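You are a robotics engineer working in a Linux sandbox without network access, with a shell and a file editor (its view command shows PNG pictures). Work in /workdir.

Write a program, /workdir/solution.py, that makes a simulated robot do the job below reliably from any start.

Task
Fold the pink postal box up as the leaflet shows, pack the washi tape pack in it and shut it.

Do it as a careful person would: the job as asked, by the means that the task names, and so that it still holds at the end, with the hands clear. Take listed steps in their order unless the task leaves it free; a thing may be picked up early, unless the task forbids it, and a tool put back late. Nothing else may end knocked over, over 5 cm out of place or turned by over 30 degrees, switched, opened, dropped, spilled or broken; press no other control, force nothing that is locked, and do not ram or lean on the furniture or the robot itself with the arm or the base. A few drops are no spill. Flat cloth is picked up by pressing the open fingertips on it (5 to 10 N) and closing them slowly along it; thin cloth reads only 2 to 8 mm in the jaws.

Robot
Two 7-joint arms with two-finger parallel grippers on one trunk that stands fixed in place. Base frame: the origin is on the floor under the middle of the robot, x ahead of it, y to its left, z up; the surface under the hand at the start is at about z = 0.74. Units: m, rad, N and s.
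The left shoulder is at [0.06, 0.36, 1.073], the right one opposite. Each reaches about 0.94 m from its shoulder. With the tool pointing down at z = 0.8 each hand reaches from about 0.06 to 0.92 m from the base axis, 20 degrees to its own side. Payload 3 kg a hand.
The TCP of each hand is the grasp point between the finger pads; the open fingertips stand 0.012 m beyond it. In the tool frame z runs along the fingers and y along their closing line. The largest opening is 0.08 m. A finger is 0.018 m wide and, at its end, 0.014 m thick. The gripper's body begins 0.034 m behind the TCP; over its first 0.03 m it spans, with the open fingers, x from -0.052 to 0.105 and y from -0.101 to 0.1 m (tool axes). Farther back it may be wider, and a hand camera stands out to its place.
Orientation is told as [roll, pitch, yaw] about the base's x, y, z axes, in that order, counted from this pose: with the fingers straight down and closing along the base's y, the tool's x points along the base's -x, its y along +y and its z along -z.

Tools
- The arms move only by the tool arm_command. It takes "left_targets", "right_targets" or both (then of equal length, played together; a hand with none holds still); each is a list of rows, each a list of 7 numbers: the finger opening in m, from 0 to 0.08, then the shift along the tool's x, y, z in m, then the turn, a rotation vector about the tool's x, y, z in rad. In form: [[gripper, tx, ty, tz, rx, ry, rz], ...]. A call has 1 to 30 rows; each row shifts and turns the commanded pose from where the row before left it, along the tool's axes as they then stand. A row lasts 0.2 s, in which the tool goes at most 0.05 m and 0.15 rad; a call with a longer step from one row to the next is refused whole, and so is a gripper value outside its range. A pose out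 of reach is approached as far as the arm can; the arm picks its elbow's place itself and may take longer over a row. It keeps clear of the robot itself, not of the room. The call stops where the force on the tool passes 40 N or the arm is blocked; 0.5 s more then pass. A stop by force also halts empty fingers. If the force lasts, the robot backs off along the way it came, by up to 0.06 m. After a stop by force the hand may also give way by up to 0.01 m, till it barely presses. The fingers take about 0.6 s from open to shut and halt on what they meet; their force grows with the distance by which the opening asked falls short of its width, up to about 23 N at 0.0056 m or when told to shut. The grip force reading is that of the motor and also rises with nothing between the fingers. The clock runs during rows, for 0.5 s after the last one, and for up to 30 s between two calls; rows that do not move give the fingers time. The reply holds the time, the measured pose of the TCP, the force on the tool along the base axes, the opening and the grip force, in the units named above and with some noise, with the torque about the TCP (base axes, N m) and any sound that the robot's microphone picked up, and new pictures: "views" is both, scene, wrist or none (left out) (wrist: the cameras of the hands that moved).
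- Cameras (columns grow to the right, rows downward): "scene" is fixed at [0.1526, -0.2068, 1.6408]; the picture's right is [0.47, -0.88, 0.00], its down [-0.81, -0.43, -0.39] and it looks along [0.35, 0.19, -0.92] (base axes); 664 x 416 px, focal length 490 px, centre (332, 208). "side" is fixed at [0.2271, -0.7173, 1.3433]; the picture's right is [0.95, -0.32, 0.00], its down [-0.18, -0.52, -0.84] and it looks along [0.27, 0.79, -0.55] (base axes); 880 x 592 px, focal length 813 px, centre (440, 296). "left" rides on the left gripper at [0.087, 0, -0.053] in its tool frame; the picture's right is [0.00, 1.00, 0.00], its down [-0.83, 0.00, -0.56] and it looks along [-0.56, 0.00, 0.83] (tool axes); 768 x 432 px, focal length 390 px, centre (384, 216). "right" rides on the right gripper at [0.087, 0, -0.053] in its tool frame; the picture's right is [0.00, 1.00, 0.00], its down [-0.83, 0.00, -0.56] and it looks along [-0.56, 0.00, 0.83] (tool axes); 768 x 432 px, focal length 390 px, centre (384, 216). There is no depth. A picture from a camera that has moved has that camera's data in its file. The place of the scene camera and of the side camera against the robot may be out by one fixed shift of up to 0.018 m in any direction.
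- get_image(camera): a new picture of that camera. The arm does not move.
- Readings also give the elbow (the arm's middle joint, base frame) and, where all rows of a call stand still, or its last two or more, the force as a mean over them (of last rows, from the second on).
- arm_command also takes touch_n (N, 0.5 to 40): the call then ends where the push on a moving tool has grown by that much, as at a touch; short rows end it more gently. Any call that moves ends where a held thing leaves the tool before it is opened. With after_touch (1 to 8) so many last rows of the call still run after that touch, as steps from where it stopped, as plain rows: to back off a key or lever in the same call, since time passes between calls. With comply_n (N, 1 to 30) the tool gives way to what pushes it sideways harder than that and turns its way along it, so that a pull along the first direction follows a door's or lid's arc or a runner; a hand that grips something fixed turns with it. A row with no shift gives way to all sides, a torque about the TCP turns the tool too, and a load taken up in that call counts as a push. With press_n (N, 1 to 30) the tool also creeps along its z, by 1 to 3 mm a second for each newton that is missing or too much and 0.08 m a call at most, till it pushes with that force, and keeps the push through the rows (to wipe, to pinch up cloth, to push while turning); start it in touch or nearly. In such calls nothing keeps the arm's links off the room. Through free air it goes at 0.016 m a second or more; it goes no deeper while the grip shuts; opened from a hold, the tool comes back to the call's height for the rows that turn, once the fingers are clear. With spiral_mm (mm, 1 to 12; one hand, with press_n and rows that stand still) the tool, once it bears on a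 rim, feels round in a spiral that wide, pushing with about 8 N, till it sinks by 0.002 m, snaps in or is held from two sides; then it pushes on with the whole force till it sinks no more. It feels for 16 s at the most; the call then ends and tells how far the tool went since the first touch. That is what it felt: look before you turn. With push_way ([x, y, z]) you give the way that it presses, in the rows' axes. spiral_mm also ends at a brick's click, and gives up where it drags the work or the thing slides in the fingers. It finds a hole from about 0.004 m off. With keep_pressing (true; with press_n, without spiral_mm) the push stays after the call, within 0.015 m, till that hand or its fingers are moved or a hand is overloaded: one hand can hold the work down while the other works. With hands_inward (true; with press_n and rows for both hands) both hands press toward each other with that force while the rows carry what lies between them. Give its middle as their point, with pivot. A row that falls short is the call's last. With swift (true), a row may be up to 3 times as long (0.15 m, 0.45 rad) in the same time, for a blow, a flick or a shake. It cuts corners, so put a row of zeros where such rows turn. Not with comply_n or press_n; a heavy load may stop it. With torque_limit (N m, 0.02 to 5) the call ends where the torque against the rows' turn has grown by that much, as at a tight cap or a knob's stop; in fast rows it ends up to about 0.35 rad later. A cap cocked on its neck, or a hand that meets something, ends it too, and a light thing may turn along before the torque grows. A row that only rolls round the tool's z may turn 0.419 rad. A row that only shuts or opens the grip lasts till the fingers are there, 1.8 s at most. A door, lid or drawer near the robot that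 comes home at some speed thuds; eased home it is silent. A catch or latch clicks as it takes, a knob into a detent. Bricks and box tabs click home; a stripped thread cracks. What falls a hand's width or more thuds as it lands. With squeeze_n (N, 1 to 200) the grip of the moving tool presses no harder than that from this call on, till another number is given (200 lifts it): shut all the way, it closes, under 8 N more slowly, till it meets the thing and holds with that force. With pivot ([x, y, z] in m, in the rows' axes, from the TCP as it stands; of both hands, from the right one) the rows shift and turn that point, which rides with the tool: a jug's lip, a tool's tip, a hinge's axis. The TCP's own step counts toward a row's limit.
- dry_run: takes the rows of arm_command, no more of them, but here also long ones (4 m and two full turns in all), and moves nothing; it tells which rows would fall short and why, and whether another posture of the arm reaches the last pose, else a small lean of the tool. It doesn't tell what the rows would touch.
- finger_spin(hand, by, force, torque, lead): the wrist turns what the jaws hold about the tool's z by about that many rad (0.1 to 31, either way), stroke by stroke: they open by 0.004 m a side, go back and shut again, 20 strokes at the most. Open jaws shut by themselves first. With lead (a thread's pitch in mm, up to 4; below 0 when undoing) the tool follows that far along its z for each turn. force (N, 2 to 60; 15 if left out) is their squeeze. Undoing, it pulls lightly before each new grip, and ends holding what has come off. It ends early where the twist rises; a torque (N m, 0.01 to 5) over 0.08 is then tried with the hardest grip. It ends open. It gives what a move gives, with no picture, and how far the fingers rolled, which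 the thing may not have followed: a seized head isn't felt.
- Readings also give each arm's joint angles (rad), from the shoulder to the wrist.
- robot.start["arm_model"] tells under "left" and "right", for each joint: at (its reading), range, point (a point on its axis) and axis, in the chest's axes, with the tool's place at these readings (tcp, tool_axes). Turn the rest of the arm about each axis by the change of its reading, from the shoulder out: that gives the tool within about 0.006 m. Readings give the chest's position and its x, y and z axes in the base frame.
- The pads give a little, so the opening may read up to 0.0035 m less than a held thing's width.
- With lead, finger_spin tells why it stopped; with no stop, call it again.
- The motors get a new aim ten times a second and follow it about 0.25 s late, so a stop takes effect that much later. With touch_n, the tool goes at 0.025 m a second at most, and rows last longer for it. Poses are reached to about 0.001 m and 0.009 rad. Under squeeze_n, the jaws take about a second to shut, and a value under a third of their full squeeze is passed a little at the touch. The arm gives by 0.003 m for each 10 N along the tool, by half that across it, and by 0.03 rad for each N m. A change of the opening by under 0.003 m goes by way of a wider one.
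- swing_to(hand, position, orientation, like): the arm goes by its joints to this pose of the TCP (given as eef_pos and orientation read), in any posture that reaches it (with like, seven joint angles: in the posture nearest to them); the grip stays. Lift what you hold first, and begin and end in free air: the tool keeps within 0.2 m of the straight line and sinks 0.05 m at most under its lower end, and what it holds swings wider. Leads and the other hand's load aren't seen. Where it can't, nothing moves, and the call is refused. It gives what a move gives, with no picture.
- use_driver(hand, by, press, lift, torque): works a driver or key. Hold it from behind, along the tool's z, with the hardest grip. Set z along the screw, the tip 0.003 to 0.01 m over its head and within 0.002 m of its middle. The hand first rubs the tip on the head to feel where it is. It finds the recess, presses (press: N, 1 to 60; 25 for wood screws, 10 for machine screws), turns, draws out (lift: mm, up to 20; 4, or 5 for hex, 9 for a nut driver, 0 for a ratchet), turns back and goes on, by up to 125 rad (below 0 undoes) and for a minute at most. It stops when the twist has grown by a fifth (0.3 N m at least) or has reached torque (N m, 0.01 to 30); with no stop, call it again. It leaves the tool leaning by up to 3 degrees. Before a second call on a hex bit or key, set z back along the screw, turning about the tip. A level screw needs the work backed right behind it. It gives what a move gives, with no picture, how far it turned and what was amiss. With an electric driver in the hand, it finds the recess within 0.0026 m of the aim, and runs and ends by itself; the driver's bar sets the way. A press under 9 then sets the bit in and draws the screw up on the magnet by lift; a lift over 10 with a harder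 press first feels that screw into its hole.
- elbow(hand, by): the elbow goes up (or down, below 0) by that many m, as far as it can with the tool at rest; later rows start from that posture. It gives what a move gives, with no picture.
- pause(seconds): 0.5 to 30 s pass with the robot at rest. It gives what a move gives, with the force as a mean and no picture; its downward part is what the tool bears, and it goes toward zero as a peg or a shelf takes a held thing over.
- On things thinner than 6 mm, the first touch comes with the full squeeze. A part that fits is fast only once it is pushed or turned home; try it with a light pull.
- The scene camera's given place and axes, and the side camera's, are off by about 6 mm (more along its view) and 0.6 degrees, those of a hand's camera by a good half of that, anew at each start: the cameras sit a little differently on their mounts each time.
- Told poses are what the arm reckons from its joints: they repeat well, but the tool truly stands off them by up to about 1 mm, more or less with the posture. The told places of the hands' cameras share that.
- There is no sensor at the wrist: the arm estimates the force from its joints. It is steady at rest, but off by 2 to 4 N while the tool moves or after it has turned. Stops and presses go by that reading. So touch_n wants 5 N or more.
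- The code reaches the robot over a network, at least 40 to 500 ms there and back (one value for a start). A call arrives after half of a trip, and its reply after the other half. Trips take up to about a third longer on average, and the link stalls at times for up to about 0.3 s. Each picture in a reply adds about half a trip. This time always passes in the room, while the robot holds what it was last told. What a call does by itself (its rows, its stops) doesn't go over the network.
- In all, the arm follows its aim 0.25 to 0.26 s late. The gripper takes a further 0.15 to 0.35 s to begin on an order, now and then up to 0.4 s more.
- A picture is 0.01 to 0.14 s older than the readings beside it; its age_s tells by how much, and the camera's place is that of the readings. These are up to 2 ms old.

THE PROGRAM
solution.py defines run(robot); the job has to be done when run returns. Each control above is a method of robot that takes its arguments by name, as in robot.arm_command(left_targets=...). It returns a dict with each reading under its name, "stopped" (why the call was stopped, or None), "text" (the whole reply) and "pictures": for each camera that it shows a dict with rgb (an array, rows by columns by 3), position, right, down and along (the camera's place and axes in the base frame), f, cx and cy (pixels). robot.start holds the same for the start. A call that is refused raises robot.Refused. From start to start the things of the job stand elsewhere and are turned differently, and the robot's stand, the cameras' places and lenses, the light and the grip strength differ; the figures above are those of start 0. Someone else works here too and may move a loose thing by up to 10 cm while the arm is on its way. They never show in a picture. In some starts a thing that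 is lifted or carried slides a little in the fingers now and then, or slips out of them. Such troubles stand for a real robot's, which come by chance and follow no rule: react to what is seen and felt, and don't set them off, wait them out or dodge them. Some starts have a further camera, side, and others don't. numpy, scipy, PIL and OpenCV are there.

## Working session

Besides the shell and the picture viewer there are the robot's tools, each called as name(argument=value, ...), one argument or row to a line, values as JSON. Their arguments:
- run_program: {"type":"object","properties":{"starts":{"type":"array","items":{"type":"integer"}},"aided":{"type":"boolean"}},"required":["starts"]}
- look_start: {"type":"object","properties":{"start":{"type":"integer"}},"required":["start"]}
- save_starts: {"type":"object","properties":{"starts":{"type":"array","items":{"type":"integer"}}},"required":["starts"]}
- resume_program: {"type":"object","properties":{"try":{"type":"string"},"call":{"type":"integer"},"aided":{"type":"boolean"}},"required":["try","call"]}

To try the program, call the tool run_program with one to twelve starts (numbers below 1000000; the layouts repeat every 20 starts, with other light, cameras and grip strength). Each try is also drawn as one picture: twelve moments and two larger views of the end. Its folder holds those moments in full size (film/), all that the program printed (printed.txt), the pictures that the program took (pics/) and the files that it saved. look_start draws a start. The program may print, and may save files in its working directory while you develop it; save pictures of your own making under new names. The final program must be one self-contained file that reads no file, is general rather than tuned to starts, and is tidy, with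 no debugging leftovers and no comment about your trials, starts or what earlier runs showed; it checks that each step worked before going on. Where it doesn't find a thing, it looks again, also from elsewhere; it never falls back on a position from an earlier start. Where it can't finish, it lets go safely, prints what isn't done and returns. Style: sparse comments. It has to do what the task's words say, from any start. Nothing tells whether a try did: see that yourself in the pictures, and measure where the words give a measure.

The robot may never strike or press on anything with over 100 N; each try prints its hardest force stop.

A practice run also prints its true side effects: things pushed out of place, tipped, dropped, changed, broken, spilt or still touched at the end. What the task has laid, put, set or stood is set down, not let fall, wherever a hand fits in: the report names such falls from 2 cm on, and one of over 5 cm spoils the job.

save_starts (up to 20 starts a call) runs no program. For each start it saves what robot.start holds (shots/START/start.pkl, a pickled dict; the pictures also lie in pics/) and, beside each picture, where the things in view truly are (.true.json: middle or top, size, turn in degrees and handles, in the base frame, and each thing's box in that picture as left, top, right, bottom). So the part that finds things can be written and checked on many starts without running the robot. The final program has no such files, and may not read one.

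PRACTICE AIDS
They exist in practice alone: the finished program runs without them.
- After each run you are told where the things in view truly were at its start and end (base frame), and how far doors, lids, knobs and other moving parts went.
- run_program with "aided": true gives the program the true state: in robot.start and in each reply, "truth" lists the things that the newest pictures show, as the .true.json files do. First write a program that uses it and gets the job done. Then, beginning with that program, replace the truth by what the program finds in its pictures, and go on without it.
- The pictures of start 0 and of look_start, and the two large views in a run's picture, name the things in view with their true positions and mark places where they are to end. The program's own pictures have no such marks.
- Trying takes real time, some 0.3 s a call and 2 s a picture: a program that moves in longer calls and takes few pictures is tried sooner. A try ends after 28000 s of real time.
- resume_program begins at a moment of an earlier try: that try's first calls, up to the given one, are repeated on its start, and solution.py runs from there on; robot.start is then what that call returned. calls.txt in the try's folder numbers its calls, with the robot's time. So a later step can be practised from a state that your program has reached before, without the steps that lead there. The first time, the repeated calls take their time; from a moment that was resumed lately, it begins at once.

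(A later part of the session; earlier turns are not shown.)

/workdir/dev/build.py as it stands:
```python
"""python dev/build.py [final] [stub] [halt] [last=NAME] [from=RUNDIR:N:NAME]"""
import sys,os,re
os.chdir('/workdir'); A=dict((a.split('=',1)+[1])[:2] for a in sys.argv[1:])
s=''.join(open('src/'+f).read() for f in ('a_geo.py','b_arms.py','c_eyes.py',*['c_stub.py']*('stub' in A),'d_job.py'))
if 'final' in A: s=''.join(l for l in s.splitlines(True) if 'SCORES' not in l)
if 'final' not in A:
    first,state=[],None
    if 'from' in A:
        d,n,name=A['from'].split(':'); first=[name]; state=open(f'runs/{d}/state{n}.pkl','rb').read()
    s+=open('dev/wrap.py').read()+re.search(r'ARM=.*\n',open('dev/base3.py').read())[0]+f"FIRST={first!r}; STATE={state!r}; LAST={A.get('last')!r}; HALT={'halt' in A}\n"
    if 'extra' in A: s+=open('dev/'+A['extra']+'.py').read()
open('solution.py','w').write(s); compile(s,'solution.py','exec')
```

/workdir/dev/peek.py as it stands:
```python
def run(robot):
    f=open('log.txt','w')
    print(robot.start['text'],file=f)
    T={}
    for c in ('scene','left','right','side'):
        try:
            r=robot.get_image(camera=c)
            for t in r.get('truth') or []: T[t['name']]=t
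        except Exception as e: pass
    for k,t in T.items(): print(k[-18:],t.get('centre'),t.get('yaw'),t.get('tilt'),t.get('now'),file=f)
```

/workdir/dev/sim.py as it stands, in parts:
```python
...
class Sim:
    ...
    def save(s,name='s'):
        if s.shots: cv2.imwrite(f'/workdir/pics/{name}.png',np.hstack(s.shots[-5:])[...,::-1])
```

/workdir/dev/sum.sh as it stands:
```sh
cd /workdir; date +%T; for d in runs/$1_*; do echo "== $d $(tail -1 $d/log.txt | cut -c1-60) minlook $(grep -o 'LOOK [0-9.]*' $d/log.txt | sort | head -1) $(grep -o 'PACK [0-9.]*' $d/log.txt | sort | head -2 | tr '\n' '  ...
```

View /workdir/pics/m1.png

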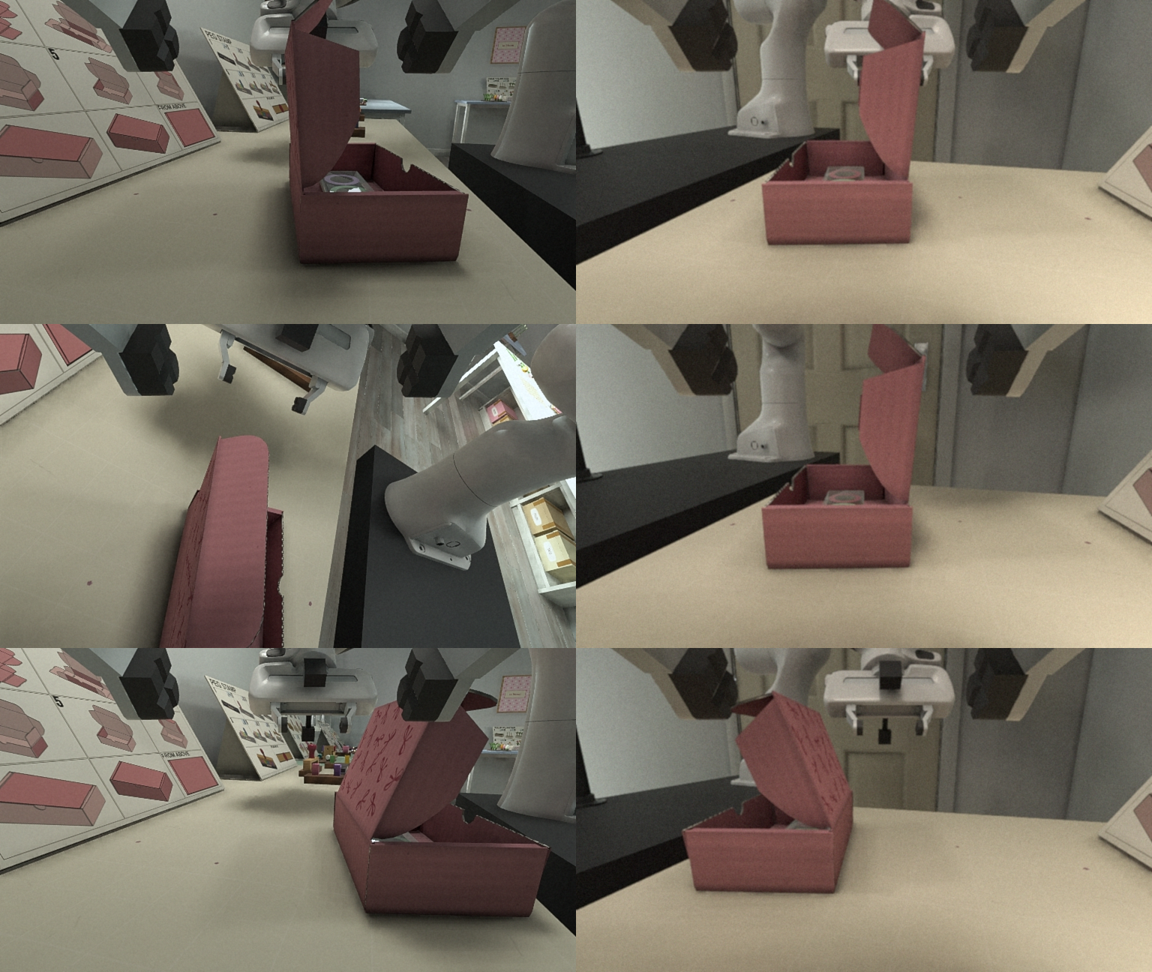

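```bash
cd /workdir && cp dev/peek.py solution.py
```

```text
(no output)
```

resume_program(
  try="113_start115",
  call=357,
  aided=true,
)

```text
start 115: the program ran to its end; ended at 771 s after 4 calls; force stops 0; side effects: none; picture: runs/114_start115/film.png
truly, at the start (base frame, m): pink postal box middle [0.335, -0.146, 0.741], turned -74.0 degrees; washi tape pack middle [0.473, 0.057, 0.75], turned -24.0 degrees; pink postal box inside top [0.339, -0.145, 0.742], turned -74.0 degrees; pink postal box left lid wing middle [0.458, -0.007, 0.741], turned to 0.0 degrees (shut 90.0, open 0.0); pink postal box left back ear middle [0.378, -0.018, 0.741], turned to 0.0 degrees (shut 90.0, open 0.0); pink postal box tuck flap middle [0.554, -0.084, 0.741], turned to -0.0 degrees (shut 90.0, open 0.0); pink postal box lid middle [0.483, -0.104, 0.741], turned to -0.0 degrees (shut 90.0, open 0.0); pink postal box back wall middle [0.41, -0.125, 0.741], turned to -0.0 degrees (shut 90.0, open 0.0); pink postal box left wall top middle [0.297, -0.01, 0.741], turned to 0.0 degrees (shut 90.0, open 0.0); pink postal box left inner wall middle [0.29, 0.015, 0.741], turned to 0.0 degrees (shut 90.0, open 0.0); pink postal box left outer wall middle [0.304, -0.035, 0.741], turned to 0.0 degrees (shut 90.0, open 0.0); letter peg middle [0.48, -0.55, 0.767], turned -90.0 degrees; letter peg middle [0.425, -0.55, 0.767], turned -90.0 degrees; pink postal box right lid wing middle [0.512, -0.2, 0.741], turned to 0.0 degrees (shut 90.0, open 0.0); letter rack middle [0.425, -0.55, 0.75], turned -90.0 degrees; letter peg middle [0.37, -0.55, 0.767], turned -90.0 degrees
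truly, at the end (base frame, m): pink postal box middle [0.338, -0.145, 0.741], turned -76.0 degrees; washi tape pack middle [0.41, -0.143, 0.752], turned -89.0 degrees; pink postal box inside top [0.341, -0.144, 0.742], turned -76.0 degrees; pink postal box left outer wall middle [0.31, -0.033, 0.741], turned to 0.0 degrees (shut 90.0, open 0.0); pink postal box left wall top middle [0.303, -0.008, 0.741], turned to -0.0 degrees (shut 90.0, open 0.0); pink postal box left back ear middle [0.384, -0.018, 0.741], turned to 0.1 degrees (shut 90.0, open 0.0); pink postal box left front ear middle [0.237, -0.055, 0.741], turned to 0.0 degrees (shut 90.0, open 0.0); pink postal box back wall middle [0.413, -0.126, 0.741], turned to 0.0 degrees (shut 90.0, open 0.0); pink postal box front wall middle [0.263, -0.163, 0.741], turned to 0.0 degrees (shut 90.0, open 0.0); pink postal box left inner wall middle [0.297, 0.018, 0.741], turned to -0.0 degrees (shut 90.0, open 0.0); pink postal box right back ear middle [0.438, -0.234, 0.741], turned to 0.0 degrees (shut 90.0, open 0.0); pink postal box right wall top middle [0.372, -0.282, 0.741], turned to -0.0 degrees (shut 90.0, open 0.0); pink postal box right outer wall middle [0.365, -0.256, 0.741], turned to 0.1 degrees (shut 90.0, open 0.0); pink postal box right inner wall middle [0.378, -0.307, 0.741], turned to 0.0 degrees (shut 90.0, open 0.0); pink postal box right lid wing middle [0.513, -0.204, 0.741], turned to 0.1 degrees (shut 90.0, open 0.0); pink postal box left lid wing middle [0.465, -0.01, 0.741], turned to 0.0 degrees (shut 90.0, open 0.0)
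truly, parts that move: pink postal box left lid wing turns from 90 (shut) to 0 (open) degrees: 0 at the start, 0 to 0 on the way, 0 at the end; pink postal box left back ear turns from 90 (shut) to 0 (open) degrees: 0 at the start, 0 to 0.1 on the way, 0.1 at the end; pink postal box tuck flap turns from 90 (shut) to 0 (open) degrees: -0 at the start, -0 to -0 on the way, -0 at the end; pink postal box lid turns from 90 (shut) to 0 (open) degrees: -0 at the start, -0 to -0 on the way, 0 at the end; pink postal box back wall turns from 90 (shut) to 0 (open) degrees: -0 at the start, -0 to 0.1 on the way, 0 at the end; pink postal box left wall top turns from 90 (shut) to 0 (open) degrees: 0 at the start, 0 to 0 on the way, -0 at the end; pink postal box left inner wall turns from 90 (shut) to 0 (open) degrees: 0 at the start, 0 to 0 on the way, -0 at the end; pink postal box left outer wall turns from 90 (shut) to 0 (open) degrees: 0 at the start, 0 to 0 on the way, 0 at the end
```

```bash
cd /workdir && grep -v "joint\|elbow\|chest\|torque\|^right\|ear\|peg\|wall top\|ner wall\|ter wall" runs/114*/log.txt; python -c "
from PIL import Image
import numpy as np,glob
f=sorted(glob.glob('runs/114*/pics/*right.png'))[-1]
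Image.open(f).rotate(180).save('pics/m1.png')"
```

```text
t: 768.2
left_eef_pos: [0.3245, -0.0849, 0.8148]
left_orientation: [0.857, 0.0, -1.293]
left_force: [-2.6, 2.2, 1.8]
left_grip_width: 0.0193
left_finger_force: 0.0
pink postal box [0.338, -0.145, 0.741] -76.0 0 None
washi tape pack [0.41, -0.143, 0.752] -89.0 0 None
 postal box inside None -76.0 None None
stal box back wall [0.413, -0.126, 0.741] None None 0.0
tal box front wall [0.263, -0.163, 0.741] None None 0.0
box right lid wing [0.513, -0.204, 0.741] None None 0.1
 box left lid wing [0.465, -0.01, 0.741] None None 0.0
```

View /workdir/pics/m1.png

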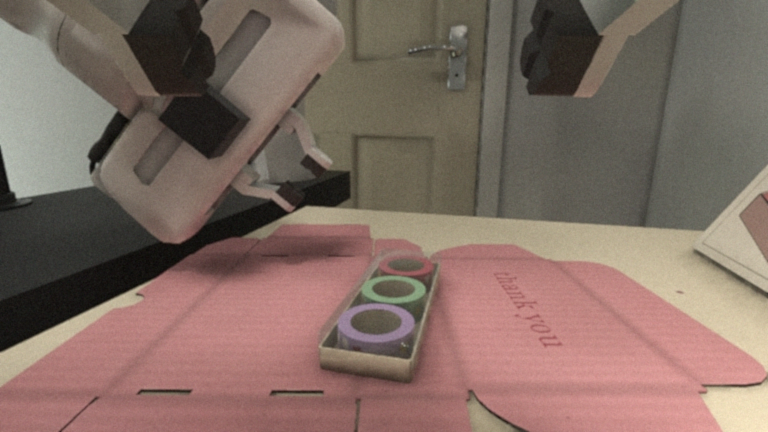

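```bash
cd /workdir && python dev/build.py
```

```text
(no output)
```

run_program(
  starts=[115,118],
  aided=true,
)

```text
start 115: the program ran to its end; ended at 791 s after 365 calls; force stops 0; side effects: none; picture: runs/115_start115/film.png
truly, at the start (base frame, m): pink postal box middle [0.335, -0.146, 0.741], turned -74.0 degrees; washi tape pack middle [0.473, 0.057, 0.75], turned -24.0 degrees; pink postal box inside top [0.339, -0.145, 0.742], turned -74.0 degrees; pink postal box left lid wing middle [0.458, -0.007, 0.741], turned to 0.0 degrees (shut 90.0, open 0.0); pink postal box left back ear middle [0.378, -0.018, 0.741], turned to 0.0 degrees (shut 90.0, open 0.0); pink postal box tuck flap middle [0.554, -0.084, 0.741], turned to -0.0 degrees (shut 90.0, open 0.0); pink postal box lid middle [0.483, -0.104, 0.741], turned to -0.0 degrees (shut 90.0, open 0.0); pink postal box back wall middle [0.41, -0.125, 0.741], turned to -0.0 degrees (shut 90.0, open 0.0); pink postal box left wall top middle [0.297, -0.01, 0.741], turned to 0.0 degrees (shut 90.0, open 0.0); pink postal box left inner wall middle [0.29, 0.015, 0.741], turned to 0.0 degrees (shut 90.0, open 0.0); pink postal box left outer wall middle [0.304, -0.035, 0.741], turned to 0.0 degrees (shut 90.0, open 0.0); letter peg middle [0.48, -0.55, 0.767], turned -90.0 degrees; letter peg middle [0.425, -0.55, 0.767], turned -90.0 degrees; pink postal box right lid wing middle [0.512, -0.2, 0.741], turned to 0.0 degrees (shut 90.0, open 0.0); letter rack middle [0.425, -0.55, 0.75], turned -90.0 degrees; letter peg middle [0.37, -0.55, 0.767], turned -90.0 degrees
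truly, at the end (base frame, m): pink postal box middle [0.357, -0.078, 0.741], turned -73.0 degrees; washi tape pack middle [0.359, -0.078, 0.752], turned -73.0 degrees; pink postal box inside top [0.361, -0.076, 0.742], turned -73.0 degrees; pink postal box left wall top middle [0.331, 0.007, 0.789], turned to 86.9 degrees (shut 90.0, open 0.0); pink postal box right wall top middle [0.383, -0.163, 0.789], turned to 89.0 degrees (shut 90.0, open 0.0); pink postal box left back ear middle [0.36, 0.016, 0.763], turned to 89.5 degrees (shut 90.0, open 0.0); pink postal box left outer wall middle [0.331, 0.01, 0.765], turned to 89.4 degrees (shut 90.0, open 0.0); pink postal box left lid wing middle [0.331, -0.001, 0.771], turned to 95.1 degrees (shut 90.0, open 0.0); pink postal box left inner wall middle [0.332, 0.005, 0.766], turned to 92.2 degrees (shut 90.0, open 0.0); pink postal box right outer wall middle [0.384, -0.165, 0.765], turned to 89.5 degrees (shut 90.0, open 0.0); pink postal box right inner wall middle [0.382, -0.16, 0.766], turned to 91.1 degrees (shut 90.0, open 0.0); pink postal box right back ear middle [0.411, -0.154, 0.763], turned to 89.5 degrees (shut 90.0, open 0.0); pink postal box right lid wing middle [0.378, -0.155, 0.771], turned to 97.0 degrees (shut 90.0, open 0.0); pink postal box right front ear middle [0.353, -0.171, 0.764], turned to 89.5 degrees (shut 90.0, open 0.0); pink postal box left front ear middle [0.302, -0.002, 0.764], turned to 89.5 degrees (shut 90.0, open 0.0); pink postal box back wall middle [0.408, -0.062, 0.765], turned to 91.6 degrees (shut 90.0, open 0.0)
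truly, parts that move: pink postal box left lid wing turns from 90 (shut) to 0 (open) degrees: 0 at the start, 0 to 162 on the way, 95.1 at the end; pink postal box left back ear turns from 90 (shut) to 0 (open) degrees: 0 at the start, -38 to 148.1 on the way, 89.5 at the end; pink postal box tuck flap turns from 90 (shut) to 0 (open) degrees: -0 at the start, -0 to 138.1 on the way, 90.7 at the end; pink postal box lid turns from 90 (shut) to 0 (open) degrees: -0 at the start, -112.4 to 88.9 on the way, 88.9 at the end; pink postal box back wall turns from 90 (shut) to 0 (open) degrees: -0 at the start, -0.1 to 154.7 on the way, 91.6 at the end; pink postal box left wall top turns from 90 (shut) to 0 (open) degrees: 0 at the start, -0.2 to 88.8 on the way, 86.9 at the end; pink postal box left inner wall turns from 90 (shut) to 0 (open) degrees: 0 at the start, -0.1 to 118.7 on the way, 92.2 at the end; pink postal box left outer wall turns from 90 (shut) to 0 (open) degrees: 0 at the start, -0.6 to 90.6 on the way, 89.4 at the end

start 118: the program ran to its end; ended at 849 s after 424 calls; force stops 0; side effects: none; picture: runs/115_start118/film.png
truly, at the start (base frame, m): pink postal box middle [0.684, -0.105, 0.741], turned 162.0 degrees; washi tape pack middle [0.702, 0.075, 0.75], turned -124.0 degrees; pink postal box inside top [0.683, -0.109, 0.742], turned 162.0 degrees; pink postal box lid middle [0.636, -0.251, 0.741], turned to -0.0 degrees (shut 90.0, open 0.0); pink postal box tuck flap middle [0.613, -0.321, 0.741], turned to -0.0 degrees (shut 90.0, open 0.0); pink postal box back wall middle [0.66, -0.179, 0.741], turned to -0.0 degrees (shut 90.0, open 0.0); pink postal box right lid wing middle [0.54, -0.222, 0.741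], turned to 0.0 degrees (shut 90.0, open 0.0); pink postal box left lid wing middle [0.731, -0.284, 0.741], turned to 0.0 degrees (shut 90.0, open 0.0); pink postal box right back ear middle [0.554, -0.142, 0.741], turned to 0.0 degrees (shut 90.0, open 0.0); pink postal box left back ear middle [0.766, -0.211, 0.741], turned to 0.0 degrees (shut 90.0, open 0.0); pink postal box right outer wall middle [0.574, -0.069, 0.741], turned to -0.0 degrees (shut 90.0, open 0.0); pink postal box left outer wall middle [0.793, -0.14, 0.741], turned to -0.0 degrees (shut 90.0, open 0.0); pink postal box right front ear middle [0.601, 0.002, 0.741], turned to -0.0 degrees (shut 90.0, open 0.0); letter peg middle [0.67, -0.5, 0.767], turned -90.0 degrees; pink postal box right wall top middle [0.549, -0.061, 0.741], turned to -0.0 degrees (shut 90.0, open 0.0); pink postal box left wall top middle [0.818, -0.148, 0.741], turned to 0.0 degrees (shut 90.0, open 0.0)
truly, at the end (base frame, m): pink postal box middle [0.636, -0.043, 0.741], turned -39.0 degrees; washi tape pack middle [0.636, -0.04, 0.752], turned -39.0 degrees; pink postal box inside top [0.638, -0.04, 0.742], turned -39.0 degrees; pink postal box right wall top middle [0.705, -0.099, 0.789], turned to 86.7 degrees (shut 90.0, open 0.0); pink postal box left wall top middle [0.567, 0.013, 0.789], turned to 86.1 degrees (shut 90.0, open 0.0); pink postal box right lid wing middle [0.697, -0.096, 0.772], turned to 94.0 degrees (shut 90.0, open 0.0); pink postal box right front ear middle [0.685, -0.123, 0.764], turned to 89.5 degrees (shut 90.0, open 0.0); pink postal box left lid wing middle [0.571, 0.006, 0.772], turned to 93.3 degrees (shut 90.0, open 0.0); pink postal box left front ear middle [0.548, -0.011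, 0.764], turned to 89.5 degrees (shut 90.0, open 0.0); pink postal box right outer wall middle [0.707, -0.1, 0.765], turned to 89.5 degrees (shut 90.0, open 0.0); pink postal box right inner wall middle [0.703, -0.097, 0.766], turned to 93.6 degrees (shut 90.0, open 0.0); pink postal box left outer wall middle [0.565, 0.014, 0.765], turned to 89.4 degrees (shut 90.0, open 0.0); pink postal box left inner wall middle [0.569, 0.011, 0.766], turned to 93.0 degrees (shut 90.0, open 0.0); pink postal box right back ear middle [0.723, -0.076, 0.763], turned to 89.5 degrees (shut 90.0, open 0.0); pink postal box left back ear middle [0.586, 0.036, 0.763], turned to 89.5 degrees (shut 90.0, open 0.0); pink postal box lid middle [0.636, -0.043, 0.789], turned to 88.1 degrees (shut 90.0, open 0.0)
truly, parts that move: pink postal box lid turns from 90 (shut) to 0 (open) degrees: -0 at the start, -111.3 to 88.1 on the way, 88.1 at the end; pink postal box tuck flap turns from 90 (shut) to 0 (open) degrees: -0 at the start, -0 to 132 on the way, 91.4 at the end; pink postal box back wall turns from 90 (shut) to 0 (open) degrees: -0 at the start, -0 to 153 on the way, 91.5 at the end; pink postal box right lid wing turns from 90 (shut) to 0 (open) degrees: 0 at the start, -1.9 to 161 on the way, 94 at the end; pink postal box left lid wing turns from 90 (shut) to 0 (open) degrees: 0 at the start, -0.1 to 159.3 on the way, 93.3 at the end; pink postal box right back ear turns from 90 (shut) to 0 (open) degrees: 0 at the start, -29.8 to 151.9 on the way, 89.5 at the end; pink postal box left back ear turns from 90 (shut) to 0 (open) degrees: 0 at the start, -29.8 to 150.7 on the way, 89.5 at the end; pink postal box right outer wall turns from 90 (shut) to 0 (open) degrees: -0 at the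 start, -0.6 to 90.5 on the way, 89.5 at the end
```

```bash
cd /workdir && sh dev/sum.sh 115 | cut -c1-170; sed -n '/STEP shutting/,$p' runs/115_start115/log.txt | cut -c1-150;  sed -n '/STEP folding the tuck/,$p' runs/115_start118/log.txt | grep "STEP\|!!\|TROUBLE\|SAID\|LOOK\|shut_lid" | cut -c1-190
```

```text
08:10:09
== runs/115_start115 DONE minlook LOOK 0.83 PACK 0.07 PACK 0.09  LOOK 0.97 moved[-0.2 -9.6 -0.1] lid=94 tuck=93 ERR[-0.6 -0.5 0.0] lid=94(89)
== runs/115_start118 DONE minlook LOOK 0.91 PACK 0.46 PACK 0.55  LOOK 1.00 moved[1.1 -1.8 0.3] lid=96 tuck=87 ERR[-0.1 1.7 0.1] lid=96(88)
SAID folding the tuck flap and the lid up: a pose is out of reach
SAID folding the tuck flap and the lid up: a pose is out of reach
SAID shutting the lid: a pose is out of reach
SAID shutting the lid: a pose is out of reach
STEP shutting the lid 348 {'box': [364.8, -74.3, -72.7], 'edge': 224, 'end': 130, 'holder': None, 'locked': {'left', 'right'}}
  349:758 rise+3 l[-155 65 260] e[0.0 0.3 -0.1] F[-2 -3 0] g79.6 |[0 1 1] -0/0
  350:762 hover+3 swing_to |[0 1 1] -0/0
  353 LOOK 0.94 moved[0.8 0.6 -0.2] ERR[0.8 -0.7 0.1] lid=-13(-16)
  354:766 shut_lid+18 l[0 83 167] e[0.1 -0.4 0.3] F[-2 -1 3] g34.4 |[-1 1 1] -0/0
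  355:768 shut_lid+19 l[0 59 136] e[0.5 -0.2 0.4] F[-3 -2 7] g20.2 |[0 0 1] -0/0 tuck=132 lid=-11
  356:772 shut_lid+21 l[0 -31 67] e[0.4 1.2 0.5] F[-4 -2 4] g19.6 |[0 -2 1] -0/0 tuck=138 lid=71
  357:774 shut_lid+23 l[0 -56 49] e[0.3 0.7 0.7] F[-2 -3 5] g56.3 |[0 -9 1] -0/0 tuck=91 lid=88
  358:780 shut_lid+30 pause l[0 -57 48] e[0.2 0.5 -0.1] F[-2 -2 4] g56.3 r[188 5 125] e[0.2 -0.2 -0.1] F[-3 0 2] g79.6 |[0 -9 1] -0/0
  359:782 shut_lid+31 l[0 -56 178] e[0.1 0.7 -0.9] F[-3 -3 2] g56.3 |[0 -9 1] -0/0
  360:786 view+8 swing_to |[0 -9 1] -0/0
  361:788 view+9 l[-150 65 126] e[-0.7 1.0 0.9] F[-2 -1 2] g79.9 |[0 -9 1] -0/0
  362:789 view+9 r[188 6 125] e[0.2 0.1 -0.2] F[-2 -2 2] g79.6 |[0 -9 1] -0/0
  365 LOOK 0.97 moved[-0.2 -9.6 -0.1] lid=94 tuck=93 ERR[-0.6 -0.5 0.0] lid=94(89)
DONE
STEP folding the tuck flap and the lid up 342 {'box': [633.9, -93.9, -90.3], 'edge': 528, 'end': 181, 'holder': None, 'locked': {'left', 'right'}}
  347 LOOK 0.94 moved[0.5 -2.1 0.1] ERR[-0.6 1.9 -0.2]
  353 LOOK 0.98 moved[0.7 -0.6 0.3] ERR[1.0 2.2 0.3]
  372:757 view+9 l[-190 20 136] e[0.6 -0.4 11.1] F[-2 0 -2] g80.0 |[-1 -2 1] -0/0 !!left hand out of reach, approached as far as the arm can: row 3 (row 3: joint 6 at its end (1 is at the sh
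SAID folding the tuck flap and the lid up: a pose is out of reach
  377:764 withdraw+17 r[149 -32 131] e[-27.8 -2.1 -30.9] F[2 1 0] g80.0 |[-1 -2 1] -0/0 !!right hand out of reach, approached as far as the arm can: row 1 (row 1: the arm is stretched; short
  381:772 view+9 l[-190 20 136] e[0.3 -0.3 11.1] F[-2 0 -2] g80.0 |[-1 -2 1] -0/0 !!left hand out of reach, approached as far as the arm can: row 3 (row 3: joint 6 at its end (1 is at the sh
SAID folding the tuck flap and the lid up: a pose is out of reach
  386:779 withdraw+17 r[152 -33 131] e[-29.5 -0.6 -31.6] F[3 0 -1] g80.0 |[-1 -2 1] -0/0 !!right hand out of reach, approached as far as the arm can: row 1 (row 1: the arm is stretched; shor
  392 LOOK 0.96 moved[-0.7 0.1 -0.3] back=90 lid=-5 tuck=59 rw=92 ERR[0.4 2.3 0.1]
STEP shutting the lid 392 {'box': [637.7, -40.4, -38.9], 'edge': 528, 'end': 181, 'holder': None, 'locked': {'left', 'right'}}
  397 LOOK 0.99 moved[-0.9 0.4 -0.2] ERR[-0.6 2.7 -0.2]
  398:798 shut_lid+18 l[0 66 169] e[-0.4 0.8 0.1] F[0 0 -4] g36.0 |[1 -3 1] 0/0
  399:800 shut_lid+19 l[1 47 137] e[0.9 0.5 1.2] F[-1 0 1] g18.3 |[1 -3 1] 0/0 lid=-4 tuck=132
  400:804 shut_lid+21 l[1 -31 67] e[0.6 1.1 0.4] F[0 1 -2] g20.1 |[0 3 1] 0/0 lid=71 tuck=129
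  401:806 shut_lid+23 l[1 -57 49] e[1.1 0.3 0.3] F[0 1 -1] g56.4 |[1 -3 1] 0/0 lid=88 tuck=92
  402:812 shut_lid+30 pause l[1 -57 49] e[1.0 0.4 0.2] F[0 1 -2] g56.4 r[162 -62 265] e[-0.4 0.5 -0.3] F[1 1 3] g80.0 |[1 -3 1] 0/0
  403:814 shut_lid+31 l[0 -56 179] e[0.1 0.6 0.7] F[-1 0 -4] g56.4 |[1 -3 1] 0/0
  405:818 view+9 l[-190 20 136] e[0.2 0.0 11.0] F[1 0 -2] g80.0 |[1 -3 1] 0/0 !!left hand out of reach, approached as far as the arm can: row 2 (row 2: joint 6 at its end (1 is at the should
SAID shutting the lid: a pose is out of reach
  413:833 view+9 l[-190 21 135] e[0.6 1.0 10.4] F[-1 0 -2] g80.0 |[1 -3 1] 0/0 !!left hand out of reach, approached as far as the arm can: row 3 (row 3: joint 6 at its end (1 is at the shoul
SAID shutting the lid: a pose is out of reach
  418:840 withdraw+17 r[164 -31 148] e[-13.6 -0.7 -16.1] F[1 1 0] g80.0 |[1 -3 1] 0/0 !!right hand out of reach, approached as far as the arm can: row 3 (row 3: the arm is stretched; short b
  424 LOOK 1.00 moved[1.1 -1.8 0.3] lid=96 tuck=87 ERR[-0.1 1.7 0.1] lid=96(88)
```

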